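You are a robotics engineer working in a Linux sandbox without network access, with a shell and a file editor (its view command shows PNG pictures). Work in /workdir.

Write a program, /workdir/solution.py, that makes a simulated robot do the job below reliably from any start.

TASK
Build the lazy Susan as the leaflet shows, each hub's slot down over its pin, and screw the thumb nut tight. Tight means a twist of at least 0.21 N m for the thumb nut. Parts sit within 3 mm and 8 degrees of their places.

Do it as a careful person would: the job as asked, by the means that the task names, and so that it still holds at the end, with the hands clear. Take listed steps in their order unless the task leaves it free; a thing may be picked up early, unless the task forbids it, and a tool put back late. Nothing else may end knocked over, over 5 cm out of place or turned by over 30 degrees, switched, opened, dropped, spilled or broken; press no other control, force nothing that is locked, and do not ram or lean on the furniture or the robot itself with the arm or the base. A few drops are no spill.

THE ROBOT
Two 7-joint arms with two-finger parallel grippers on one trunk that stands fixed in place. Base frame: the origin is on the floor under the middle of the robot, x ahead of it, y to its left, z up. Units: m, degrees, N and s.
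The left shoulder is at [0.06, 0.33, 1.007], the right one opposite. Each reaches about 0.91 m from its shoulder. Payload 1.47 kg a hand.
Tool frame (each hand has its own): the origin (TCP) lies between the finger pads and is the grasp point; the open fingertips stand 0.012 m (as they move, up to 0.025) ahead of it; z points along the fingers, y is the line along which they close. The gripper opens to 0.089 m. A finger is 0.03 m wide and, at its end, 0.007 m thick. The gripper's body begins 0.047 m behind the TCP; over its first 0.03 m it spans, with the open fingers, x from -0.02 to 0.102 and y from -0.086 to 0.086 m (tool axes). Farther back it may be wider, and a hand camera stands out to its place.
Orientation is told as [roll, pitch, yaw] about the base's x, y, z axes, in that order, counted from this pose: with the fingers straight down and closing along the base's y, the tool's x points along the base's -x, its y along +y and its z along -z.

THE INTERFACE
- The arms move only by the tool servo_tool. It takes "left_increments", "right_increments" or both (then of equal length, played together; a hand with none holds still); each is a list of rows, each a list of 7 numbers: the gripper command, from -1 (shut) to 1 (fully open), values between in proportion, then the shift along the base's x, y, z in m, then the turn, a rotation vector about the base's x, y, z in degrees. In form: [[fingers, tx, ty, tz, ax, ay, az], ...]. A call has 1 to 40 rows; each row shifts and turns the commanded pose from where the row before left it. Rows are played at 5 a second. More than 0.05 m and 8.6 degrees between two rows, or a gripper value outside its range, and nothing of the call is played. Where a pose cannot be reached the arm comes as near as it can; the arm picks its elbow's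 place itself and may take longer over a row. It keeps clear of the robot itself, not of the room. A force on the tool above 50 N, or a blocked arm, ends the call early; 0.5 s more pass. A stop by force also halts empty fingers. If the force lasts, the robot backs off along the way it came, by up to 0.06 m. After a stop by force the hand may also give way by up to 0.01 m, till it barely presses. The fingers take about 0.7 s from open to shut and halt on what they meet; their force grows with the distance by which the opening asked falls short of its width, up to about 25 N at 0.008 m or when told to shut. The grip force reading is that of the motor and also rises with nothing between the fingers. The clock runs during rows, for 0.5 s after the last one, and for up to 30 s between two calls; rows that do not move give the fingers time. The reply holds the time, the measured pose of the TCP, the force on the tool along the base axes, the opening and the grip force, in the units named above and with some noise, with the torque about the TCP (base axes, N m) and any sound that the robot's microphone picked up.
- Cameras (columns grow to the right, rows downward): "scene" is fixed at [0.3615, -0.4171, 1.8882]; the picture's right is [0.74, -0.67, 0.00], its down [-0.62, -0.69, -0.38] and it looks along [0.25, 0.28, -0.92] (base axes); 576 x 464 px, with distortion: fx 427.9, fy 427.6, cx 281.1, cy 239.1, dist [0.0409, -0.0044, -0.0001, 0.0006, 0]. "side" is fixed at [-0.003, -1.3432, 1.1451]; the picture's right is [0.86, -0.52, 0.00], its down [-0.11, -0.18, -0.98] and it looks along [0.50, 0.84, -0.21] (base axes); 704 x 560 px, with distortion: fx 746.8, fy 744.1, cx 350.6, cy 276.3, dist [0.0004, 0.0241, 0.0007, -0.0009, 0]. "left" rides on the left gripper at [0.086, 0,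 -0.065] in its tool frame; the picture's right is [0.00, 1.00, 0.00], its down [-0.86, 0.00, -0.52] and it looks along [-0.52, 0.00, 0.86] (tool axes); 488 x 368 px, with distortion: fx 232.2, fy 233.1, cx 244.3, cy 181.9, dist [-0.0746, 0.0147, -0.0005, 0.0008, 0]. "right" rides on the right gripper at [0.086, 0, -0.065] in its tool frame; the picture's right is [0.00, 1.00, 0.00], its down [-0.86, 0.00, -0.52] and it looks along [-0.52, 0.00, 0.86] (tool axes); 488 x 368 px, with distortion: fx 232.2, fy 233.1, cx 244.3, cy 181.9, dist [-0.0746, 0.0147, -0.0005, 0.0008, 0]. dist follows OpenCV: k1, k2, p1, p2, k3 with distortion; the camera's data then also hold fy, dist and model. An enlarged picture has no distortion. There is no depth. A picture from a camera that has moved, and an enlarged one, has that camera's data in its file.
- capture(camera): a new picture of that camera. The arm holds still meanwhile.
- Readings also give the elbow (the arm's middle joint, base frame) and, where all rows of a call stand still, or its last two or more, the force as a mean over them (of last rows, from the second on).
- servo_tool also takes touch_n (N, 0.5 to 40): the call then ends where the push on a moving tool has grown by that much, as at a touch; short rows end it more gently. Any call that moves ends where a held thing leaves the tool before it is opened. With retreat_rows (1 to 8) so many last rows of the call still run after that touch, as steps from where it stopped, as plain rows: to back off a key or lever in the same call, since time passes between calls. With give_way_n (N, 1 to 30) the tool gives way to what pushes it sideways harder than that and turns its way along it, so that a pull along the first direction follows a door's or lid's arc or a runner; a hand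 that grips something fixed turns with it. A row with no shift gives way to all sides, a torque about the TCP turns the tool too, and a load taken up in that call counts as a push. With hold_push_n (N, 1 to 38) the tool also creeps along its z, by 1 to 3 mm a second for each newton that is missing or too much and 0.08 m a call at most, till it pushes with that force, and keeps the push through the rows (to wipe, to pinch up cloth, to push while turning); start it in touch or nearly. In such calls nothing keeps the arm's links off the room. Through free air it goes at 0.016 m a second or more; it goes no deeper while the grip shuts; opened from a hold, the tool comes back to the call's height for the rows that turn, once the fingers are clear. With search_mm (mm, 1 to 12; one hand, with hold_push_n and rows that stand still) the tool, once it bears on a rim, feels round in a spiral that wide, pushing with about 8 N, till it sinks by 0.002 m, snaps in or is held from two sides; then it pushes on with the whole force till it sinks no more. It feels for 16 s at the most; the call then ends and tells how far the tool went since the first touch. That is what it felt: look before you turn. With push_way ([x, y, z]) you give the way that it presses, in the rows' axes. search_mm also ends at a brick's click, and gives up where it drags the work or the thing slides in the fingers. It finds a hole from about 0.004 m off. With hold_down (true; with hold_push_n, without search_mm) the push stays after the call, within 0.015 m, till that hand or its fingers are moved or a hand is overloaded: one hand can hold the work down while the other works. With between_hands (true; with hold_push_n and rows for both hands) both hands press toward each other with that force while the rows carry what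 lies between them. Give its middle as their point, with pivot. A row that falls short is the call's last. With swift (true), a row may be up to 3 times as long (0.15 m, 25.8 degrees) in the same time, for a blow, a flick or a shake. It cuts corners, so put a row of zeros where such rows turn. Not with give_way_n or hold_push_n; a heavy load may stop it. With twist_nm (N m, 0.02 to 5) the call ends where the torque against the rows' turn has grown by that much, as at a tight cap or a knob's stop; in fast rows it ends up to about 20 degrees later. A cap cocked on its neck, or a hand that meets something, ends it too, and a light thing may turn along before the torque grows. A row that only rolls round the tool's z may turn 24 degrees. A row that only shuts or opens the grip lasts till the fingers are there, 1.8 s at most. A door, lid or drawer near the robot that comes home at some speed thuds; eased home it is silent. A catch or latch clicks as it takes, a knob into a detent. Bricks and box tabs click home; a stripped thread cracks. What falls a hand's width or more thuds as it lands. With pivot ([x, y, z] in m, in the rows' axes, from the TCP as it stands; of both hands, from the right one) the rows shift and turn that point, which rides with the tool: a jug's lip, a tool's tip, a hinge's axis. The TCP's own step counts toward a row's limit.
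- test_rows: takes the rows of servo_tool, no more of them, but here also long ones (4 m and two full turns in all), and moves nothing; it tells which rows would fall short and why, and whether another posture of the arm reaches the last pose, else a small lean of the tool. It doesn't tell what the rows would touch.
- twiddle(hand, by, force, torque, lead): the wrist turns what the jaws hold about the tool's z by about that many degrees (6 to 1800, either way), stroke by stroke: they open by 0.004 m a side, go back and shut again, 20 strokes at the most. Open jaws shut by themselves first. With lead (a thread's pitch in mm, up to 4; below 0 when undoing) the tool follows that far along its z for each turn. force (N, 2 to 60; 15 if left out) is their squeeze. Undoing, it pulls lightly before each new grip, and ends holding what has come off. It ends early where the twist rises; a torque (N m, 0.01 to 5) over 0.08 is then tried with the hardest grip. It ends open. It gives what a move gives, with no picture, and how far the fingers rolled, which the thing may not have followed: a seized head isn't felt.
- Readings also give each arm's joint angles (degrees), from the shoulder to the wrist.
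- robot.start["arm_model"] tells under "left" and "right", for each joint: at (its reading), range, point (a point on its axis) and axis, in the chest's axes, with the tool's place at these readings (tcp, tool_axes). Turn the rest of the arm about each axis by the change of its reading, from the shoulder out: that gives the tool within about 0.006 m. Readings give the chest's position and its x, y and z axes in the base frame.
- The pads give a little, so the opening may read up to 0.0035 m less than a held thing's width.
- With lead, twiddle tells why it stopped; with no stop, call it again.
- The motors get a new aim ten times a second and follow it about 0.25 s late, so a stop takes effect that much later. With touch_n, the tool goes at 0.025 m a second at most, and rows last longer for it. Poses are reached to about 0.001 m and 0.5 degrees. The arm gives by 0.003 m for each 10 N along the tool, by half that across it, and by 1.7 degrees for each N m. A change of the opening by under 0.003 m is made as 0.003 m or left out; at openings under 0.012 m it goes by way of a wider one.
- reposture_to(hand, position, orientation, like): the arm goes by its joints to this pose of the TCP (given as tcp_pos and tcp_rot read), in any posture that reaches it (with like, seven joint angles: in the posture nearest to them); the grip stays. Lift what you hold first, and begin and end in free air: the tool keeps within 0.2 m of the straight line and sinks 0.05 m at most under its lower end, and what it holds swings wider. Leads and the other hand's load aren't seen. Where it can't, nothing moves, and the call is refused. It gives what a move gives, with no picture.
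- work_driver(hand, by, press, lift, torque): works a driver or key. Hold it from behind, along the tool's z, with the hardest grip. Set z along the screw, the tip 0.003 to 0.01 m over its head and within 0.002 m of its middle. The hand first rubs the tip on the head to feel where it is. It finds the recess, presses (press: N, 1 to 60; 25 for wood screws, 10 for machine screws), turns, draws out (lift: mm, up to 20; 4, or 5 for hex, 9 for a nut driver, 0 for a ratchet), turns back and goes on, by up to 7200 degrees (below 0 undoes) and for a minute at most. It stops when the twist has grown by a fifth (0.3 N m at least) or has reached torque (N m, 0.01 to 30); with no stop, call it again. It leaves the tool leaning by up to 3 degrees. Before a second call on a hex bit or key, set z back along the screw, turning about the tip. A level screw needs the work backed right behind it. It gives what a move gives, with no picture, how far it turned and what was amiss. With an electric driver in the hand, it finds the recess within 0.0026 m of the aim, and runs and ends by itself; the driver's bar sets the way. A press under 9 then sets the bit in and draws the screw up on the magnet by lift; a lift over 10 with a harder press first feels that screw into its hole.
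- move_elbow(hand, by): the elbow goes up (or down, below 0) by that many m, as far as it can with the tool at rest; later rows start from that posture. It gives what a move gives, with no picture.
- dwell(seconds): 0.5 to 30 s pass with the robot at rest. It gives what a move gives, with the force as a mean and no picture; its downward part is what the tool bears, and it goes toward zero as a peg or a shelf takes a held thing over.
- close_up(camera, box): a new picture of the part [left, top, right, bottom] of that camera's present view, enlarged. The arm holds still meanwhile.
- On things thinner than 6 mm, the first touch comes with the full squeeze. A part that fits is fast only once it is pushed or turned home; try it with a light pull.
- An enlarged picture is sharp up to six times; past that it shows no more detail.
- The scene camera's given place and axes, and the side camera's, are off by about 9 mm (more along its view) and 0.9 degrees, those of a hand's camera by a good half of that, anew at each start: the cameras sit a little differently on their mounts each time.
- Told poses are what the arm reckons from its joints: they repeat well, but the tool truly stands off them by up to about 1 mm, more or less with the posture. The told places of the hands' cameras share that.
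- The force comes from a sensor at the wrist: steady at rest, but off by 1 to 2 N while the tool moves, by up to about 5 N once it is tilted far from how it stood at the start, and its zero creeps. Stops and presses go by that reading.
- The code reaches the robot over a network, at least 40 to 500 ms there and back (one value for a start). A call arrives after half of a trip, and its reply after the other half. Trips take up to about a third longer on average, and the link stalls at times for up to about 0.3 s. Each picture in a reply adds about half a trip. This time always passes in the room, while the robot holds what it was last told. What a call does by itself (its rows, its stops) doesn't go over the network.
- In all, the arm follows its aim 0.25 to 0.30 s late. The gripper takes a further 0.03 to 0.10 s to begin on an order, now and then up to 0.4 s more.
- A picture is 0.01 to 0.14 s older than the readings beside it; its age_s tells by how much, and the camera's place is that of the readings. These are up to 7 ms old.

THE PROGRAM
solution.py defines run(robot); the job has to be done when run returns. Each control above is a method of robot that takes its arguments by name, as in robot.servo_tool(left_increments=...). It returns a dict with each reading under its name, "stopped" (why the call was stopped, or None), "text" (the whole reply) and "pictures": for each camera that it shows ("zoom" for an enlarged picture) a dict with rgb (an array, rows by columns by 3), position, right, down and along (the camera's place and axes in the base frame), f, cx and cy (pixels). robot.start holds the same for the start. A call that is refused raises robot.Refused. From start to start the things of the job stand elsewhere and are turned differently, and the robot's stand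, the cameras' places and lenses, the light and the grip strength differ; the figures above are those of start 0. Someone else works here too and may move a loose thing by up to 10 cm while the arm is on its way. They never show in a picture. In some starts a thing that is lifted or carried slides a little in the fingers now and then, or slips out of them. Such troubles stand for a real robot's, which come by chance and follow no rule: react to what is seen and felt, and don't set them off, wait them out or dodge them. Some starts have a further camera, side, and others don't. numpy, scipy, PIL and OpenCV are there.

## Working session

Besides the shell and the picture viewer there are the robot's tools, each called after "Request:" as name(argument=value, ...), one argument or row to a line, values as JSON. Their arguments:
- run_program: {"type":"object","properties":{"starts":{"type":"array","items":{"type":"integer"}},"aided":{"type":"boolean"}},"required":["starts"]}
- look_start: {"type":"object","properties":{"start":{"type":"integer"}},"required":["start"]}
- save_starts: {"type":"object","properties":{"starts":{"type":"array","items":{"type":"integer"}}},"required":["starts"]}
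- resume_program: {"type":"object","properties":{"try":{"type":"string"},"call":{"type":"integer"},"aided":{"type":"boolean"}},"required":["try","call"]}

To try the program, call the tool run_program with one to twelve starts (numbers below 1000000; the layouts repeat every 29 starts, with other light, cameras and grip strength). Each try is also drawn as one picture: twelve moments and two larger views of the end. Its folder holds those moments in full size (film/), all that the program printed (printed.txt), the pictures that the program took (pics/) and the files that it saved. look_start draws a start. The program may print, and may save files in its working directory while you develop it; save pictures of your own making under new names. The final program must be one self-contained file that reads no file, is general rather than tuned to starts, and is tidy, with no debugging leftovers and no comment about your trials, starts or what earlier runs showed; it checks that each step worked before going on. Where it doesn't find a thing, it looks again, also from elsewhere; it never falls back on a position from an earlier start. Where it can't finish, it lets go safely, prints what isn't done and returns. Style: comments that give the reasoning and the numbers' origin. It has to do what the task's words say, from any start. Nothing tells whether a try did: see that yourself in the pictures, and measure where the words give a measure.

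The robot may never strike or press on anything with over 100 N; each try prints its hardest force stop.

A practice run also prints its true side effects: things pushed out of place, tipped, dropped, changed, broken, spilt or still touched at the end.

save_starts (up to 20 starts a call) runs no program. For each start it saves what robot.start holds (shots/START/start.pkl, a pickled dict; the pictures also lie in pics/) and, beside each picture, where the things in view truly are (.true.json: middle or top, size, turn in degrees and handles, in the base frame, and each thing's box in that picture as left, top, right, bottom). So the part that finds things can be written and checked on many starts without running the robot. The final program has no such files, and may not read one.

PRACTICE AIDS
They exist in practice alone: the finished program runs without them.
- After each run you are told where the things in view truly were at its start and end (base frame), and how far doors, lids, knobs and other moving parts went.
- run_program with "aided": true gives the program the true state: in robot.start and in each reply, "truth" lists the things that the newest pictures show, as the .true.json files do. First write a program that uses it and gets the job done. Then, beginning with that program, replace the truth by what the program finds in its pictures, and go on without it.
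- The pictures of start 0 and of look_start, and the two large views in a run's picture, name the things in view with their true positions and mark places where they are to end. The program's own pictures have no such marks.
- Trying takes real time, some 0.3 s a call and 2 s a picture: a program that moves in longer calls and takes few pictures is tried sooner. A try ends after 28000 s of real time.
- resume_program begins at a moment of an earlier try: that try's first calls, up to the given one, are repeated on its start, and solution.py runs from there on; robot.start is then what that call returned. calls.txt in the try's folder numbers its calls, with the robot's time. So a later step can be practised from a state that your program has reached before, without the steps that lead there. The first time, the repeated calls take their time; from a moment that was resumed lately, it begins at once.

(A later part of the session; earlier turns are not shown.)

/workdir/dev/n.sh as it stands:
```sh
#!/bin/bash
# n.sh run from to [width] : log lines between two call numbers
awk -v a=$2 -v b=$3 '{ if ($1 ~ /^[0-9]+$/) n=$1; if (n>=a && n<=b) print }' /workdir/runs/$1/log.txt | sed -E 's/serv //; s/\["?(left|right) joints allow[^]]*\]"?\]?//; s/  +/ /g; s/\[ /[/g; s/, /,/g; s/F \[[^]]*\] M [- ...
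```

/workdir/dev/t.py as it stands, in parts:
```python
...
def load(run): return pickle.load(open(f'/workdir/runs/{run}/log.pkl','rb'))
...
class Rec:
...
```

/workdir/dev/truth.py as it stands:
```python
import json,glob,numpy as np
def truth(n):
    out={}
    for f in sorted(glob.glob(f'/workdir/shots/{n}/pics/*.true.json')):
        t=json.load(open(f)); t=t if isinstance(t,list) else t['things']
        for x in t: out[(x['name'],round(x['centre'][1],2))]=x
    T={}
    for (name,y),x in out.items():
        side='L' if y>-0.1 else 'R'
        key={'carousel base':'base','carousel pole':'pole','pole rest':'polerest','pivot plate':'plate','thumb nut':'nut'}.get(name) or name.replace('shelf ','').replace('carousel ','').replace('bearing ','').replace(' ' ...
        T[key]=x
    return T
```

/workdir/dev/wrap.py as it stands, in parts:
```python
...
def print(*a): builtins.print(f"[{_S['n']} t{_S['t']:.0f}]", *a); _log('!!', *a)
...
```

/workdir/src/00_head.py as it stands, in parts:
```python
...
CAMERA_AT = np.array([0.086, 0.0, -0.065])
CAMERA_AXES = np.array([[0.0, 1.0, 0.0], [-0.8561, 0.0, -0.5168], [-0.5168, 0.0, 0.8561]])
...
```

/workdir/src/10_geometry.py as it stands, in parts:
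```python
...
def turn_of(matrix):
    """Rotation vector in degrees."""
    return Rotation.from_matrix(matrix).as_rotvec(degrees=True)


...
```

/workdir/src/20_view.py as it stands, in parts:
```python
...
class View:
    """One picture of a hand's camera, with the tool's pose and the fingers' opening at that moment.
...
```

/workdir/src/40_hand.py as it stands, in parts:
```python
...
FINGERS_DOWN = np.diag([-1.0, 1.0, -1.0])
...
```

```bash
cd /workdir; grep -c "moved" runs/0[67][05]_start*/log.txt | sed 's/runs.//; s/.log.txt//' | tr '\n' ' '; echo; grep -n "moved" dev/wrap.py dev/*.py src/*.py | head; ls shots | tr '\n' ' '; cd dev; cat > v6.py <<'EOF'
from t import *
import os
for s in sorted(os.listdir('../shots'),key=int):
    st=pickle.load(open(f'../shots/{s}/start.pkl','rb')); row=[]
    for side in ('left','right'):
        p=st['pictures'][side]; A=Rotation.from_euler("xyz", st[f"{side}_tcp_rot"], degrees=True).as_matrix() @ FINGERS_DOWN
        v=View(p,0.089,np.zeros(7))
        row+=[(1000*(A.T@(np.array(p['position'])-st[side+'_tcp_pos'])-CAMERA_AT)).round(1), turn_of(A.T@v.tool_axes).round(1)]
    print(s,*row)
EOF
python3 v6.py
```

```text
060_start120:2 060_start121:3 060_start122:4 060_start123:0 060_start124:1 060_start125:2 060_start126:2 060_start127:1 060_start128:3 060_start129:2 065_start130:1 065_start131:5 065_start132:1 065_start133:0 065_start134:0 065_start135:0 065_start136:1 065_start137:0 065_start138:4 065_start139:0 065_start140:0 065_start141:1 070_start166:0 070_start167:2 070_start168:0 070_start169:0 070_start170:1 070_start171:3 070_start172:81 070_start173:0 070_start174:0 070_start175:2 070_start176:1 070_start177:0 
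dev/wrap.py:101:    if _S['n'] > n + 1: _log(f'  ~ moved {np.linalg.norm(self.tcp - b) * 1e3:.1f} in {_S["n"] - n}')
dev/q3.py:11:        print(run,v.n,kind,'tip',(v.tool_axes.T@turn_of(swing(UP,ax[:,2]))).round(1),'true tilt',t and t['tilt'],'err',t and ((mid-t['centre'])*1e3).round(1),'moved',(v.tool_axes.T@(ft-foot)*1e3).round(1),round(sh,2))
dev/wrap.py:101:    if _S['n'] > n + 1: _log(f'  ~ moved {np.linalg.norm(self.tcp - b) * 1e3:.1f} in {_S["n"] - n}')
src/20_view.py:110:        moved = pixels + stride * shifts[:, None]
src/20_view.py:111:        clear = self.lookup(self.clear, moved)
src/20_view.py:112:        scores = ((self.lookup(self.fields[stride], moved) * wanted[:, None]).sum(0) * clear).sum(1)
src/45_bench.py:66:    """The map of the table. Things may be moved unseen, so it only tells where to look first."""
src/45_bench.py:130:        """From afar it is found only to 5 mm, so what is known stays unless it has clearly moved."""
0 1 10 11 12 13 14 15 16 17 18 19 2 20 21 22 23 24 25 26 27 28 29 3 30 31 4 5 6 7 8 9 0 [ 0.2 -0.  -0.1] [-0.1  0.   0.1] [0.7 0.3 1.5] [-0.1 -0.1  0.1]
1 [0.5 0.3 0.4] [-0.1 -0.1  0.1] [ 0.1 -0.7  1.3] [-0.  -0.1  0.1]
2 [ 0.3 -0.2  0.2] [-0.1  0.   0.1] [1.  0.3 0.6] [-0.   0.1  0.1]
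3 [0.2 0.2 0.2] [ 0.   0.  -0.1] [ 0.9 -0.4  0.9] [ 0. -0. -0.]
4 [0.  0.2 0.2] [-0.  0.  0.] [ 0.5 -0.5  1. ] [ 0.  -0.   0.1]
5 [0.1 0.4 0.3] [-0.  -0.1 -0. ] [ 0.6 -0.1  0.9] [-0.  -0.1 -0. ]
6 [0.6 0.  0. ] [0.1 0.  0. ] [-0.1  0.2  1.3] [ 0.1 -0.  -0. ]
7 [ 0.5 -0.3  0.1] [-0.1  0.   0.1] [-0.1  0.3  1.1] [-0.1  0.   0.1]
8 [ 0.5 -0.1  0.1] [ 0.  -0.1 -0.1] [-0.1  0.5  1.3] [ 0.  -0.1 -0.1]
9 [0.1 0.3 0.5] [-0.1 -0.  -0. ] [1.2 0.2 1.1] [-0.1 -0.1 -0.1]
10 [ 0.1 -0.2  0.1] [-0.  -0.1 -0.1] [0.7 0.2 1.2] [ 0.  -0.1 -0. ]
11 [ 0.1 -0.2  0. ] [ 0.1 -0.  -0. ] [0.5 0.5 0.9] [ 0.1 -0.   0. ]
12 [-0.  -0.1  0.4] [ 0. -0. -0.] [ 0.9 -0.4  1.1] [0. 0. 0.]
13 [ 0.2  0.  -0.1] [-0.  -0.1  0. ] [ 0.9 -0.2  1.2] [-0.1 -0.  -0. ]
14 [0.1 0.2 0.2] [-0.   0.   0.1] [ 0.5 -0.5  0.8] [-0.1  0.1  0.1]
15 [0.3 0.4 0. ] [0.  0.  0.1] [ 0.1 -0.4  0.9] [-0.   0.   0.1]
16 [ 0.3 -0.3  0.4] [ 0. -0.  0.] [0.  0.5 1. ] [ 0.1 -0.1 -0. ]
17 [ 0.2 -0.1 -0.1] [ 0.   0.  -0.1] [0.9 0.4 1.1] [ 0.1 -0.  -0.1]
18 [-0.   0.1  0.1] [-0.  0.  0.] [0.9 0.  1.1] [-0. -0.  0.]
19 [0.2 0.1 0.5] [ 0.  -0.1 -0. ] [ 0.3 -0.3  1.1] [ 0.1 -0.1 -0. ]
20 [ 0.4 -0.2  0.5] [ 0.  -0.1 -0.1] [-0.4 -0.2  1. ] [ 0. -0. -0.]
21 [-0.2 -0.3  1. ] [-0.1 -0.1 -0. ] [0.8 0.3 0.7] [-0. -0.  0.]
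22 [0.1 0.  0.3] [ 0.1 -0.1  0. ] [0.7 0.2 1. ] [ 0. -0.  0.]
23 [0.3 0.  0.2] [ 0.  -0.1 -0. ] [-0.5 -0.4  1. ] [ 0. -0. -0.]
24 [ 0.8 -0.3  0.3] [ 0.1 -0.  -0. ] [0.1 0.5 1. ] [ 0.  0. -0.]
25 [0.6 0.3 0.3] [-0.   0.1 -0. ] [-0.1 -0.2  0.8] [-0.1  0.   0. ]
26 [-0.  -0.1  0.3] [ 0.1 -0.  -0. ] [ 0.9 -0.1  0.6] [ 0.1 -0.1 -0. ]
27 [0.1 0.1 0.2] [-0.  -0.1  0. ] [ 0.9 -0.3  1.2] [ 0.  -0.1  0. ]
28 [ 0.6 -0.1  0.2] [-0. -0. -0.] [-0.3  0.2  1.1] [-0.  0. -0.]
29 [0.5 0.4 0.4] [ 0.1 -0.1 -0.1] [ 0.3 -1.   1.2] [ 0.  -0.1 -0.1]
30 [ 0.6 -0.5  0.1] [0.  0.1 0. ] [0.3 0.6 1.2] [-0.   0.1  0. ]
31 [-0.2  0.3  0.5] [ 0.  -0.1  0.1] [1.1 0.2 1.4] [ 0.  -0.1  0. ]
```

```bash
cd /workdir/dev; cat > v7.py <<'EOF'
from t import *
import re,glob
for run in ['070_start172','070_start168','070_start171','070_start175','070_start170','065_start139','065_start131','070_start166']:
    R=Rec(run); rd={}
    for l in open(f'../runs/{run}/log.txt'):
        m=re.match(r'(\d+) t\d+ \w+ (\w) \d+ \[([^\]]*)\]',l)
        if m: rd[int(m[1])]=(m[2],np.array(m[3].split(),float))
    for side in 'lr':
        B=[];T=[]
        for n,p in sorted(R.pics.items()):
            if (p['cam'] or ' ')[0]!=side: continue
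            prev=[k for k in rd if k<n and rd[k][0]==side]
            if not prev: continue
            u,_,v=np.linalg.svd(np.array([p['right'],p['down'],p['along']],float)); A=(u@v).T@CAMERA_AXES
            d=np.array(p['position'])-A@CAMERA_AT-rd[max(prev)][1]; B.append(d*1e3); T.append(A.T@d*1e3)
        print(run,side,len(B),'base',np.median(B,0).round(1),np.std(B,0).round(1),'tool',np.median(T,0).round(1),np.std(T,0).round(1))
R=Rec('070_start172'); p=R.pics[90]; print({k:v for k,v in p.items() if k!='rgb'})
EOF
python3 v7.py; sed -n 95,105p wrap.py
```

```text
070_start172 l 176 base [ 1.2 -1.2 -1.3] [0.3 0.6 0.4] tool [-0.7  0.3  1.9] [0.2 0.2 0.2]
070_start172 r 98 base [ 0.5  0.4 -0.5] [0.2 0.2 0.2] tool [-0.1 -0.2  0.8] [0.2 0.2 0.2]
070_start168 l 17 base [ 0.7 -0.2  0.3] [0.3 0.3 0.2] tool [ 0.6 -0.1  0.4] [0.2 0.5 0.2]
070_start168 r 73 base [ 0.   0.  -0.5] [0.2 0.3 0.2] tool [-0.4 -0.   0.3] [0.2 0.3 0.2]
070_start171 l 44 base [ 0.5 -0.5  0.2] [0.2 0.2 0.1] tool [0.5 0.2 0.4] [0.1 0.2 0.2]
070_start171 r 50 base [ 0.2  0.6 -0.7] [0.4 1.3 0.2] tool [-0.4 -0.5  0.6] [0.2 1.4 0.3]
070_start175 l 54 base [ 0.2 -0.4  0.2] [0.2 0.3 0.2] tool [0.4 0.3 0.2] [0.2 0.3 0.2]
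070_start175 r 51 base [ 0.7  0.4 -0.5] [0.4 0.6 0.3] tool [-0.1 -0.3  0.8] [0.3 0.6 0.2]
070_start170 l 46 base [ 0.5 -0.2  0.3] [0.2 0.2 0.2] tool [0.5 0.  0.3] [0.2 0.2 0.2]
070_start170 r 46 base [ 0.3 -0.4 -0.4] [0.2 0.3 0.2] tool [-0.2  0.4  0.5] [0.3 0.3 0.3]
065_start139 l 47 base [ 0.3 -0.3  0.3] [0.1 0.2 0.2] tool [0.4 0.2 0.3] [0.2 0.2 0.1]
065_start139 r 46 base [ 0.4  0.5 -0.6] [0.2 0.3 0.2] tool [-0.3 -0.4  0.7] [0.2 0.3 0.2]
065_start131 l 48 base [ 0.3 -0.4  0.3] [0.2 0.2 0.2] tool [0.4 0.3 0.2] [0.2 0.3 0.2]
065_start131 r 48 base [ 0.9  0.5 -0.7] [0.2 0.2 0.2] tool [-0.1 -0.4  1.1] [0.2 0.3 0.2]
070_start166 l 45 base [ 0.6 -0.1 -0.3] [0.2 0.3 0.2] tool [ 0.  -0.1  0.7] [0.2 0.3 0.1]
070_start166 r 44 base [ 0.4 -0.5 -0.6] [0.2 0.3 0.2] tool [-0.2  0.6  0.7] [0.3 0.3 0.3]
{'position': array([ 0.6881, -0.0231,  0.8825]), 'right': array([ 0.0791, -0.6368,  0.7669]), 'down': array([-0.8246, -0.4741, -0.3086]), 'along': array([ 0.5601, -0.608 , -0.5627]), 'f': 804.8, 'cx': 262.8, 'cy': 151.3, 'age_s': 0.019, 'n': 90, 'cam': 'left', 'truth': None}
def _ff(self, hand, kind, seat):
    r = _feel_foot(self, hand, kind, seat); _log(f'  ~ over {kind} {r * 1e3:.1f}'); return r
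Job.feel_foot = _ff
_look = Hand.look
def _lk(self, *a):
    b, n = self.tcp, _S['n']; r = _look(self, *a)
    if _S['n'] > n + 1: _log(f'  ~ moved {np.linalg.norm(self.tcp - b) * 1e3:.1f} in {_S["n"] - n}')
    return r
Hand.look = _lk
```

Request:
save_starts(
  starts=[172,168,171,175,170,139,131,166],
)

```text
shots/172: start.pkl, pics/000_scene.true.json, pics/000_right.true.json, pics/000_left.true.json, pics/000_side.true.json
shots/168: start.pkl, pics/000_scene.true.json, pics/000_right.true.json, pics/000_left.true.json, pics/000_side.true.json
shots/171: start.pkl, pics/000_scene.true.json, pics/000_right.true.json, pics/000_left.true.json, pics/000_side.true.json
shots/175: start.pkl, pics/000_scene.true.json, pics/000_right.true.json, pics/000_left.true.json, pics/000_side.true.json
shots/170: start.pkl, pics/000_scene.true.json, pics/000_right.true.json, pics/000_left.true.json, pics/000_side.true.json
shots/139: start.pkl, pics/000_scene.true.json, pics/000_right.true.json, pics/000_left.true.json, pics/000_side.true.json
shots/131: start.pkl, pics/000_scene.true.json, pics/000_right.true.json, pics/000_left.true.json, pics/000_side.true.json
shots/166: start.pkl, pics/000_scene.true.json, pics/000_right.true.json, pics/000_left.true.json, pics/000_side.true.json
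```

```bash
cd /workdir/dev; python3 v6.py | tail -8; python3 - <<'EOF'
import pickle
st=pickle.load(open('/workdir/shots/172/start.pkl','rb'))
print([k for k in st]); print({k:v for k,v in st['pictures']['left'].items() if k!='rgb'}); print(st['left_tcp_pos'],st['left_tcp_rot'])
EOF
```

```text
131 [ 0.3 -0.3  0. ] [-0.  -0.1  0. ] [-0.1  0.4  1.1] [ 0.1 -0.1 -0. ]
139 [ 0.1 -0.3  0.3] [ 0.1 -0.1  0. ] [0.4 0.6 0.7] [ 0.  -0.1 -0.1]
166 [-0.   0.2  0.7] [ 0.  -0.   0.1] [ 0.2 -0.6  0.8] [ 0.1 -0.   0. ]
168 [ 0.4 -0.1  0.4] [ 0.  -0.1 -0. ] [0.5 0.1 0.7] [ 0.  -0.1 -0. ]
170 [ 0.  -0.1 -0. ] [ 0.1 -0.1 -0. ] [ 0.3 -0.5  1. ] [ 0.1 -0.1 -0. ]
171 [ 0.1 -0.2  0.3] [ 0. -0.  0.] [0.6 0.7 1.1] [ 0.  -0.1  0. ]
172 [-0.7 -0.1  1.7] [ 0.1  0.  -0. ] [0.2 0.4 1. ] [ 0.1 -0.  -0. ]
175 [ 0.3 -0.5  0.2] [ 0.1 -0.   0. ] [0.1 0.3 1. ] [0.1 0.  0. ]
['stopped', 'text', 'time', 'left_tcp_pos', 'left_tcp_rot', 'left_ft_force', 'left_moment', 'left_opening', 'left_grasp_force', 'left_joint angles', 'left_elbow', 'right_tcp_pos', 'right_tcp_rot', 'right_ft_force', 'right_moment', 'right_opening', 'right_grasp_force', 'right_joint angles', 'right_elbow', 'chest position', 'chest axes', 'pictures', 'arm_model']
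{'position': array([0.3881, 0.2469, 1.0624]), 'right': array([-8.0e-04,  1.0e+00, -1.9e-03]), 'down': array([0.8556, 0.0016, 0.5177]), 'along': array([ 0.5177, -0.0012, -0.8556]), 'f': 232.2, 'cx': 244.3, 'cy': 181.9, 'fy': 233.1, 'dist': array([-0.0746,  0.0147, -0.0005,  0.0008,  0.    ]), 'model': 'radial', 'age_s': 0.045}
[0.4735, 0.247, 0.9992] [0.0, -0.1, 0.0]
```

```bash
cd /workdir; cat runs/070_start168/printed.txt | cut -c1-150; grep "calibrate_on_base" runs/070_start168/log.txt | cut -c1-200; dev/n.sh 070_start168 205 275 150
```

```text
[69 t146] fit the lower pin: the pin slipped out of the fingers
[94 t208] fit the lower pin: the pin lay awkwardly
[239 t491] fit the upper pin: the fingers met something beside the pin
[258 t532] fit the upper pin: the pin lay awkwardly
[269 t549] fit the upper pin: the fingers met something beside the pin
[286 t587] fit the upper pin: the pin lay awkwardly
[298 t606] fit the upper pin: the fingers met something beside the pin
[315 t641] fit the upper pin: the pin lay awkwardly
[326 t661] fit the upper pin: the fingers met something beside the pin
[338 t685] fit the upper pin: the fingers did not shut on the pin
[342 t692] fit the upper pin: the pin is not where it was seen
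[352 t715] fit the upper pin: the fingers met something beside the pin
[352 t715] Stopped: ten attempts failed. Not done: fit the upper pin, fit the upper hub, fit the upper ring, fit the upper shelf, fit the upper collar
calls 353 time 718 cpu 116
  ~ calibrate_on_base (V13 V15 V17)  -> ([-0.0025 -0.0032  0.0031 -0.0095  0.0011 -0.0082  0.0005] [ 0.7276 -0.1044  0.7821] 5.100 0.935)
  ~ calibrate_on_base (V20 V22 V24)  -> ([-0.0041 -0.0026  0.0076 -0.0089 -0.0002  0.0157  0.001 ] [ 0.7286 -0.1049  0.7829] 5.011 0.869)
205 t428 r 6 [0.5871 -0.2464 0.9268] az9 o 0.06 [16 10 -8 152 -2 -42 2] 
206 t431 r 9 [0.4935 -0.4492 0.8353] az-15 o 0.06 [1 29 -17 163 -3 -71 8] 
 ~ map 207 collar(0.575,-0.471;0.88) nut(0.607,-0.601;0.83)
 ~ locate_lying V208 collar -> ([0.5751 -0.4714 0.74 ] 0.900)
209 t435 r 5 [0.5629 -0.4679 0.8008] az-15 o 0.0481 [-1 39 -15 147 -3 -64 11] 
 ~ locate_lying V210 collar -> ([0.5752 -0.4718 0.74 ] 0.812)
211 t437 r 3 [0.563 -0.4691 0.7871] az-15 o 0.0481 [0 42 -16 146 -4 -66 12] 
212 t439 r 7 [0.564 -0.4685 0.7677] az-15 o 0.0481 [0 46 -16 143 -3 -68 13] touch 
213 t441 r 3 [0.564 -0.4685 0.7678] az-15 o 0.032 [0 46 -16 143 -3 -68 13] 
214 t443 r 6 [0.5635 -0.468 0.8125] az-15 o 0.032 [0 36 -17 148 -4 -63 12] 
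215 t446 r 8 [0.5875 -0.2471 0.8804] az9 o 0.032 [16 21 -8 150 -1 -51 3] 
216 t448 r 8 [0.65 -0.1299 1.0698] az19 o 0.032 [22 2 -3 130 -1 -12 1] 
 ~ locate_held V217 collar -> ([0.6612 -0.1262 1.0426] R[-0.1 -0.4 34. ] 0.980)
 ~ locate_pole_top V218 -> ([0.7277 -0.104 1.0075] 0.974)
219 t451 r 4 [0.7165 -0.108 1.0673] az19 o 0.032 [18 15 0 114 -1 -8 2] 
220 t452 r 3 [0.7169 -0.1079 1.0608] az19 o 0.032 [16 15 3 114 -2 -9 1] 
221 t456 r 18 [0.7166 -0.1074 1.0145] az19 o 0.032 [17 20 2 116 -2 -16 1] touch 
222 t463 r 30 [0.7169 -0.1073 0.884 ] az19 o 0.032 [22 37 -5 116 -5 -33 6] touch 
223 t465 r 3 [0.7167 -0.1074 0.884 ] az19 o 0.0481 [22 37 -5 116 -5 -33 6] 
224 t467 r 3 [0.715 -0.1097 0.9038] az19 o 0.0481 [22 33 -5 117 -6 -30 6] 
225 t468 r 2 [0.715 -0.1097 0.9036] az19 o 0.0481 [22 33 -5 117 -6 -30 6] 
226 t469 r 3 [0.715 -0.1097 0.9036] az19 o 0.0239 [22 33 -5 117 -6 -30 6] 
227 t471 r 5 [0.7151 -0.1083 0.8961] az19 o 0.0239 [22 34 -5 117 -5 -31 6] touch ['stop 4 (right hand): the force on the tool changed by as much as wa
 ~ over collar 0.7
228 t472 r 4 [0.6589 -0.1279 0.9256] az19 o 0.0239 [23 22 -6 131 -5 -34 5] 
== fit the upper pin
229 t474 r 4 [0.602 -0.1475 0.9261] az19 o 0.02 [24 15 -7 144 -4 -39 3] 
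230 t477 r 8 [0.4684 -0.2717 0.8348] az8 o 0.02 [18 28 -10 169 -2 -76 5] 
 ~ map 231 pin(0.554,-0.251;0.90)
233 t483 r 8 [0.4975 -0.3154 0.8348] az49 o 0.02 [-6 38 -27 137 -80 -74 12] 
 ~ locate_lying_pin (V232 V234) -> ([0.5625 -0.2495 0.7379] R[-6.8 89.8 6.8] 0.711)
235 t486 r 8 [0.5459 -0.252 0.7797] az9 o 0.0168 [14 43 -5 150 0 -72 5] 
237 t488 r 3 [0.5446 -0.253 0.7709] az9 o 0.0168 [15 44 -5 149 0 -73 4] 
238 t490 r 9 [0.5448 -0.2522 0.7658] az9 o 0.0168 [15 46 -5 148 0 -74 4] touch ['stop 6 (right hand): the force on the tool changed by as much as was 
239 t491 r 3 [0.5445 -0.2523 0.7855] az9 o 0.0168 [15 41 -5 151 0 -72 4] 
!! fit the upper pin: the fingers met something beside the pin
240 t493 r 5 [0.471 -0.2359 0.8355] az-11 o 0.02 [32 28 7 160 48 -68 4] 
 ~ map 241 pin(0.554,-0.248;0.90)
243 t499 r 7 [0.5159 -0.3166 0.8507] az25 o 0.02 [-6 26 -16 154 -49 -64 6] 
244 t501 r 4 [0.4799 -0.2897 0.8355] az29 o 0.02 [-5 29 -15 160 -48 -71 -1] 
 ~ locate_lying_pin (V242 V245) -> ([0.5622 -0.2502 0.7378] R[-6.8 89.8 6.8] 0.802)
246 t504 r 6 [0.5867 -0.247 0.8798] az51 o 0.02 [-8 34 -12 121 -82 -60 30] 
247 t506 r 7 [0.5508 -0.4397 0.8902] az30 o 0.02 [-21 31 -22 128 -81 -65 28] 
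248 t509 repo r 0 [0.5502 -0.4395 0.9103] az8 o 0.02 [-21 -2 8 140 38 17 -55] 
249 t512 r 8 [0.5624 -0.2504 0.7973] az8 o 0.02 [6 18 11 141 41 -11 -35] 
250 t515 r 14 [0.5626 -0.2503 0.7697] az9 o 0.02 [-4 24 20 141 36 -16 -34] touch ['stop 12 (right hand): the force on the tool changed by as much as w
251 t517 r 3 [0.5626 -0.2503 0.7697] az9 o 0.006 [-4 24 20 141 36 -16 -34] 
252 t519 r 6 [0.5624 -0.251 0.8096] az9 o 0.006 [8 15 9 141 41 -8 -34] 
253 t521 r 7 [0.5603 -0.4298 0.7954] az-11 o 0.006 [-18 18 14 141 37 -11 -33] 
254 t524 r 14 [0.5601 -0.4294 0.7696] az-11 o 0.006 [-23 24 19 141 34 -16 -32] touch ['stop 11 (right hand): the force on the tool changed by as much 
255 t526 r 3 [0.5605 -0.4301 0.7696] az-11 o 0.0179 [-23 24 19 141 34 -16 -32] 
256 t528 r 5 [0.5607 -0.4299 0.8691] az-11 o 0.0179 [17 5 -26 143 18 3 -15] 
257 t530 r 3 [0.5497 -0.4402 0.8901] az-11 o 0.0179 [19 0 -31 145 6 6 -7] 
258 t532 repo r 0 [0.55 -0.4405 0.8903] az-13 o 0.0179 [-7 15 -6 157 -1 -52 2] 
!! fit the upper pin: the pin lay awkwardly
259 t534 r 5 [0.476 -0.4425 0.835 ] az9 o 0.0207 [-26 29 -14 158 -48 -69 0] 
 ~ map 260 pin(0.552,-0.430;0.85) nut(0.607,-0.601;0.84)
262 t539 r 6 [0.5162 -0.3171 0.8505] az-22 o 0.0207 [15 26 11 154 49 -63 -4] 
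263 t541 r 4 [0.4796 -0.3857 0.8344] az-32 o 0.0207 [11 28 8 160 48 -68 4] 
 ~ locate_lying_pin (V261 V264) -> ([0.5595 -0.4297 0.7406] R[7.8 89.8 -7.8] 0.726)
```

```bash
cd /workdir; cat runs/070_start175/printed.txt | cut -c1-150; dev/n.sh 070_start175 122 146 130; echo; dev/n.sh 070_start175 350 385 130
```

```text
[136 t247] fit the lower hub: the right arm does not reach [ 0.74 -0.11  0.88]
[208 t382] fit the lower collar: the collar is not where it was seen
[210 t384] fit the lower collar: the collar is not where it was seen
[335 t607] fit the upper shelf: the shelf slipped out of the fingers
[363 t653] fit the upper shelf: the left arm does not reach [ 0.74 -0.1   1.08]
[372 t663] fit the upper shelf: the left arm does not reach [ 0.72 -0.08  1.09]
[639 t1296] The thumb nut took 0.28 N m.
[639 t1296] The lazy Susan is built.
calls 640 time 1300 cpu 90
122 t227 r 3 [0.7472 -0.1056 0.915 ] az9 o 0.0425 [37 36 -16 105 29 -12 -12] 
123 t228 r 3 [0.7472 -0.1056 0.915 ] az9 o 0.0583 [37 36 -16 105 29 -13 -12] 
124 t230 r 3 [0.7449 -0.1063 0.9367] az9 o 0.0583 [40 33 -19 106 30 -10 -12] 
125 t231 r 3 [0.7449 -0.1063 0.9367] az9 o 0.0245 [40 33 -19 106 30 -10 -12] 
126 t234 r 22 [0.7436 -0.1067 0.8922] az9 o 0.0245 [34 38 -12 106 28 -16 -12] touch ['stop 11 (right hand): the force on the tool 
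 ~ over hub 47.7
127 t236 r 3 [0.7436 -0.1067 0.8922] az9 o 0.0595 [34 38 -12 106 28 -16 -12] 
128 t237 r 4 [0.7465 -0.1054 0.892 ] az9 o 0.0595 [33 38 -11 106 27 -18 -11] 
129 t238 r 2 [0.7465 -0.1054 0.892 ] az9 o 0.0595 [33 38 -11 106 27 -18 -11] 
130 t240 move r 0 [0.7465 -0.1054 0.892 ] az9 o 0.0595 [33 38 -11 106 27 -18 -11] ['right hand out of reach,approached as far as t
131 t241 r 4 [0.7472 -0.1062 0.892 ] az9 o 0.0595 [34 39 -12 106 27 -18 -11] 
132 t242 r 2 [0.7472 -0.1062 0.892 ] az9 o 0.0595 [34 39 -11 106 27 -18 -11] 
133 t243 move r 0 [0.7472 -0.1062 0.892 ] az9 o 0.0595 [34 39 -11 106 27 -18 -11] ['right hand out of reach,approached as far as t
134 t245 r 4 [0.747 -0.1057 0.8919] az10 o 0.0595 [33 39 -11 106 27 -18 -11] 
135 t246 r 2 [0.747 -0.1057 0.8919] az10 o 0.0595 [33 39 -11 106 27 -18 -11] 
136 t247 move r 0 [0.747 -0.1057 0.8919] az10 o 0.0595 [33 39 -11 106 27 -18 -11] ['right hand out of reach,approached as far as t
!! fit the lower hub: the right arm does not reach [0.74 -0.11 0.88]
137 t248 r 3 [0.7388 -0.1079 0.8921] az9 o 0.0595 [36 37 -14 107 28 -15 -12] 
138 t249 r 2 [0.7389 -0.1079 0.8921] az9 o 0.0595 [36 37 -14 107 28 -15 -12] 
139 t250 move r 0 [0.7389 -0.1079 0.8921] az9 o 0.0595 [36 37 -14 107 28 -15 -12] ['right hand out of reach,approached as far as t
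140 t251 r 3 [0.7406 -0.1078 0.9004] az10 o 0.0595 [35 36 -13 107 28 -16 -12] 
141 t253 r 2 [0.7406 -0.1078 0.9005] az10 o 0.0595 [35 36 -12 107 28 -16 -12] 
142 t254 move r 0 [0.7406 -0.1078 0.9005] az10 o 0.0595 [35 36 -13 107 28 -16 -12] ['right hand out of reach,approached as far as 
143 t255 r 3 [0.7429 -0.1068 0.9146] az10 o 0.0595 [35 35 -13 107 28 -16 -12] 
144 t257 r 3 [0.7429 -0.1068 0.9144] az10 o 0.0245 [35 35 -13 107 28 -16 -12] 
145 t261 r 18 [0.7433 -0.1064 0.8454] az10 o 0.0245 [29 44 -7 106 24 -24 -9] touch ['stop 17 (right hand): the force on the tool c
 ~ over hub 1.1
146 t262 r 4 [0.6843 -0.1164 0.875 ] az10 o 0.0245 [32 32 -6 121 25 -28 -10] 
== fit the lower ring

350 t634 l 8 [0.5503 0.3196 0.8896] az-1 o 0.0332 [-66 55 81 155 31 -67 -62] 
351 t636 move l 0 [0.5497 0.3195 0.8897] az-1 o 0.0332 [-33 17 37 159 8 -54 -13] ['left hand out of reach,approached as far as the
352 t642 l 14 [0.6857 -0.0615 1.147 ] az-32 o 0.0332 [21 53 62 28 115 -52 -162] 
353 t643 l 4 [0.6855 -0.062 1.0783] az-32 o 0.0332 [9 42 54 65 110 -35 -135] 
 ~ locate_held V354 shelf -> ([0.6956 -0.0689 1.043 ] R[-0.3 0.3 -25.3] 0.979)
355 t645 l 4 [0.7148 -0.0808 1.0768] az-32 o 0.0332 [23 60 62 27 109 -47 -160] ['left hand out of reach,approached as far as the a
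356 t646 l 2 [0.7151 -0.0806 1.0772] az-32 o 0.0332 [23 60 62 28 109 -47 -159] 
357 t647 move l 0 [0.7152 -0.0805 1.077 ] az-32 o 0.0332 [23 60 62 27 109 -47 -159] ['left hand out of reach,approached as far as 
358 t648 l 3 [0.7152 -0.0805 1.0771] az-32 o 0.0332 [23 60 62 27 109 -47 -159] ['left hand out of reach,approached as far as the a
359 t649 l 2 [0.7152 -0.0805 1.0771] az-32 o 0.0332 [23 60 62 27 109 -47 -159] 
360 t650 move l 0 [0.7152 -0.0805 1.0771] az-32 o 0.0332 [23 60 62 27 109 -47 -159] ['left hand out of reach,approached as far as 
361 t651 l 3 [0.7152 -0.0805 1.0771] az-32 o 0.0332 [23 60 62 27 109 -47 -159] ['left hand out of reach,approached as far as the a
362 t652 l 2 [0.7152 -0.0805 1.0771] az-32 o 0.0332 [23 60 62 27 109 -47 -159] 
363 t653 move l 0 [0.7151 -0.0805 1.0771] az-32 o 0.0332 [23 60 62 27 109 -47 -159] ['left hand out of reach,approached as far as 
!! fit the upper shelf: the left arm does not reach [0.74 -0.1 1.08]
364 t655 l 3 [0.7146 -0.0806 1.0784] az-32 o 0.0332 [21 61 68 30 102 -48 -157] ['left hand out of reach,approached as far as the a
365 t656 l 2 [0.7146 -0.0806 1.0788] az-32 o 0.0332 [21 61 68 30 102 -48 -157] 
366 t657 move l 0 [0.7146 -0.0806 1.0787] az-32 o 0.0332 [21 61 68 30 102 -48 -157] ['left hand out of reach,approached as far as 
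367 t658 l 3 [0.7139 -0.079 1.0849] az-32 o 0.0332 [22 62 72 28 99 -50 -158] ['left hand out of reach,approached as far as the arm
368 t659 l 2 [0.7138 -0.0793 1.0848] az-32 o 0.0332 [22 62 72 28 99 -50 -158] 
369 t660 move l 0 [0.7138 -0.0793 1.0848] az-32 o 0.0332 [22 62 72 28 99 -50 -158] ['left hand out of reach,approached as far as t
370 t661 l 3 [0.7136 -0.0793 1.0858] az-32 o 0.0332 [22 62 72 28 99 -50 -159] ['left hand out of reach,approached as far as the ar
371 t662 l 2 [0.7136 -0.0794 1.0858] az-32 o 0.0332 [22 62 72 28 99 -50 -159] 
372 t663 move l 0 [0.7136 -0.0794 1.0858] az-32 o 0.0332 [22 62 72 28 99 -50 -159] ['left hand out of reach,approached as far as t
!! fit the upper shelf: the left arm does not reach [0.72 -0.08 1.09]
373 t666 l 7 [0.7188 0.0917 1.1011] az-20 o 0.0332 [-16 38 69 80 99 -39 -124] 
374 t669 l 11 [0.7575 0.2444 0.8058] az-6 o 0.0332 [-29 69 57 105 27 -48 -68] 
375 t672 l 14 [0.7586 0.2437 0.7761] az-6 o 0.0332 [-28 73 55 103 22 -49 -66] touch ['stop 13 (left hand): the force on the tool c
376 t674 l 3 [0.7585 0.2437 0.7761] az-6 o 0.045 [-28 73 55 103 22 -49 -66] 
377 t675 l 4 [0.7582 0.2436 0.821 ] az-6 o 0.045 [-28 66 56 105 28 -47 -66] 
378 t678 l 8 [0.5496 0.3199 0.8894] az-1 o 0.045 [-65 49 78 156 28 -64 -55] 
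379 t680 repo l 0 [0.5499 0.3198 0.8894] az-1 o 0.045 [0 14 1 159 1 -53 0] 
380 t684 l 14 [0.6835 -0.0616 1.066 ] az-32 o 0.0496 [38 23 -3 102 24 -5 -22] 
 ~ locate_pole_top V381 -> ([0.7545 -0.1053 1.0072] 0.961)
382 t688 l 13 [0.7095 0.306 0.8349] az-47 o 0.0595 [-66 72 67 113 -19 6 -65] 
 ~ map 383 shelf(0.770,0.242;0.98)
 ~ locate_lying V384 shelf -> ([0.7707 0.242 0.74 ] 0.988)
385 t692 l 7 [0.758 0.2441 0.8238] az-7 o 0.0496 [-21 56 42 108 22 -42 -47] 
 ~ locate_lying V386 shelf -> ([0.7705 0.2423 0.74 ] 0.912)
```

```bash
cd /workdir; grep -h "locate_lying_pin" runs/0[67][05]_start*/log.txt | sed -E 's/.*-> \(\[ *([-0-9.]+) +([-0-9.]+) +([-0-9.]+) *\] R\[([^]]*)\] ([0-9.]+)\)/\3 \5/' | sort -n | awk '{printf "%s(%s) ", $1, substr($2,1,4)}'; echo; sed -n 70,110p dev/wrap.py; grep -n "View(" src/*.py dev/t.py; grep -n "\.aim(" src/*.py | cut -c1-170; grep -n "pin" src/35_spot.py | cut -c1-170
```

```text
0.7376(0.79) 0.7378(0.80) 0.7379(0.71) 0.7399(0.79) 0.7406(0.72) 0.741(0.90) 0.7412(0.69) 0.7431(0.97) 0.7432(0.84) 0.7538(0.82) 0.7552(0.95) 0.7554(0.94) 0.7555(0.94) 0.7556(0.97) 0.7559(0.96) 0.756(0.94) 0.7561(0.88) 0.7561(0.92) 0.7561(0.94) 0.7562(0.97) 0.7563(0.88) 0.7563(0.91) 0.7563(0.92) 0.7563(0.92) 0.7563(0.97) 0.7565(0.77) 0.7565(0.92) 0.7565(0.92) 0.7565(0.94) 0.7565(0.97) 0.7566(0.85) 0.7566(0.91) 0.7566(0.92) 0.7566(0.92) 0.7566(0.92) 0.7566(0.94) 0.7567(0.89) 0.7567(0.95) 0.7567(0.96) 0.7568(0.79) 0.7568(0.85) 0.7568(0.90) 0.7568(0.91) 0.7568(0.92) 0.7568(0.95) 0.7569(0.81) 0.7569(0.90) 0.7569(0.94) 0.757(0.73) 0.757(0.91) 0.757(0.94) 0.7571(0.86) 0.7571(0.90) 0.7571(0.92) 0.7571(0.98) 0.7572(0.88) 0.7572(0.90) 0.7572(0.92) 0.7572(0.94) 0.7573(0.86) 0.7573(0.90) 0.7573(0.90) 0.7573(0.91) 0.7574(0.89) 0.7574(0.90) 0.7574(0.90) 0.7574(0.97) 0.7575(0.91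) 0.7576(0.94) 0.7576(0.95) 0.7576(0.97) 0.7576(0.97) 0.7577(0.82) 0.7577(0.84) 0.7577(0.90) 0.7577(0.90) 0.7577(0.98) 0.7578(0.94) 0.7579(0.95) 0.758(0.91) 0.758(0.92) 0.758(0.95) 0.7583(0.73) 0.7583(0.88) 0.7583(0.90) 
    builtins.print(f"calls {_S['n']} time {_S['t']:.0f} cpu {_time.process_time():.0f}")
# ---- injected drops
import random as _random
DROP = {}
_play = Hand.play
def _p(self, poses, settle=2, **o):
    job = _S.get('job')
    if self.load and not o and len(poses) > 3 and _S.get('drop') and _S['step'].endswith(self.load.kind + _S['tail']) and not job.on_pole and not job.pin_depth:
        at = [t + a @ self.load.place for t, a in poses]
        ks = [k for k, p in enumerate(at) if 0.03 < p[2] - job.bench.floor_under(p) < _S['high']]
        if ks and (_random.random() < 0.75 if len(poses) > 5 else _random.random() < 0.15):
            k = _random.choice(ks); _S['drop'] -= 1
            rows = [[-1 if i < k else 2 * (self.load.width + 0.02) / FULL_OPENING - 1, *(b - a), *turn_of(B @ A.T)] for i, ((a, A), (b, B)) in enumerate(zip([self.pose] + poses, poses))][:k + 2]
            print(f'INJECT {self.load.kind} at {at[k].round(3)} over {at[k][2] - job.bench.floor_under(at[k]):.2f}')
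            self.robot.servo_tool(**{self.side + '_increments': np.array(rows, float).tolist()})
            return _play(self, [], 4)
    _play(self, poses, settle, **o)
Hand.play = _p
_att2 = Job.attempt
def _a2(self, name, step):
    kind = [k for k in DROP if k in name.replace('in the base', '')]
    _S.update(job=self, step=name, tail=' in the base' if 'pole' in name else ' tight' if 'nut' in name else '', high=_random.choice([0.12, 0.12, 0.2]), drop=int(bool(kind) and _random.random() < DROP[kind[0]]))
    _att2(self, name, step)
Job.attempt = _a2
_feel_foot = Job.feel_foot
def _ff(self, hand, kind, seat):
    r = _feel_foot(self, hand, kind, seat); _log(f'  ~ over {kind} {r * 1e3:.1f}'); return r
Job.feel_foot = _ff
_look = Hand.look
def _lk(self, *a):
    b, n = self.tcp, _S['n']; r = _look(self, *a)
    if _S['n'] > n + 1: _log(f'  ~ moved {np.linalg.norm(self.tcp - b) * 1e3:.1f} in {_S["n"] - n}')
    return r
Hand.look = _lk
src/40_hand.py:218:            before, view = self.tcp, View(self.picture(place, half), self.opening, self.mount)
dev/t.py:8:def view(p,m=None): return View(p,p['state'][p['cam']+'_opening'] if 'state' in p else p['opening'],np.zeros(7) if m is None else m)
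dev/t.py:36:            v=View(s.pic(x['view']),x['opening'],x['mount']); v.n=x['view']; return v
src/50_job.py:391:            hand.aim(socket + 0.003 * UP, yawed(yaw) @ hand.load.axes.T, tip)
src/50_job.py:436:        hand.aim(middle + 0.012 * above, seen @ axes.T @ grip, point)
src/50_job.py:472:            hand.aim(mouth - 0.004 * heading(yaw), swing(axes[:, 2], heading(yaw)) @ hand.axes, tip)
src/50_job.py:522:            hand.aim(end, grip, tail)
src/50_job.py:524:            hand.aim(at_height(middle, hole[2] - 0.0002), tool(yaw), hand.load.place)
src/50_job.py:577:        hand.aim(self.bench.top + (STUD_LENGTH + 0.005) * UP, upright, hand.load.place)
12:# place is the middle of the underside for round parts, of the axis for pins and the pole, and of
13:# the socket's top for the base. yaw is the way that a pin or the pole lies, or the base's x.
105:def spot_pin(view, z):
110:    return chart.peaks("pin", score, 0.42, 0.04, yaws=yaws)
137:    if kind == "pin":
138:        return spot_pin(view, floor + PIN_ON_REST - TABLE)
```

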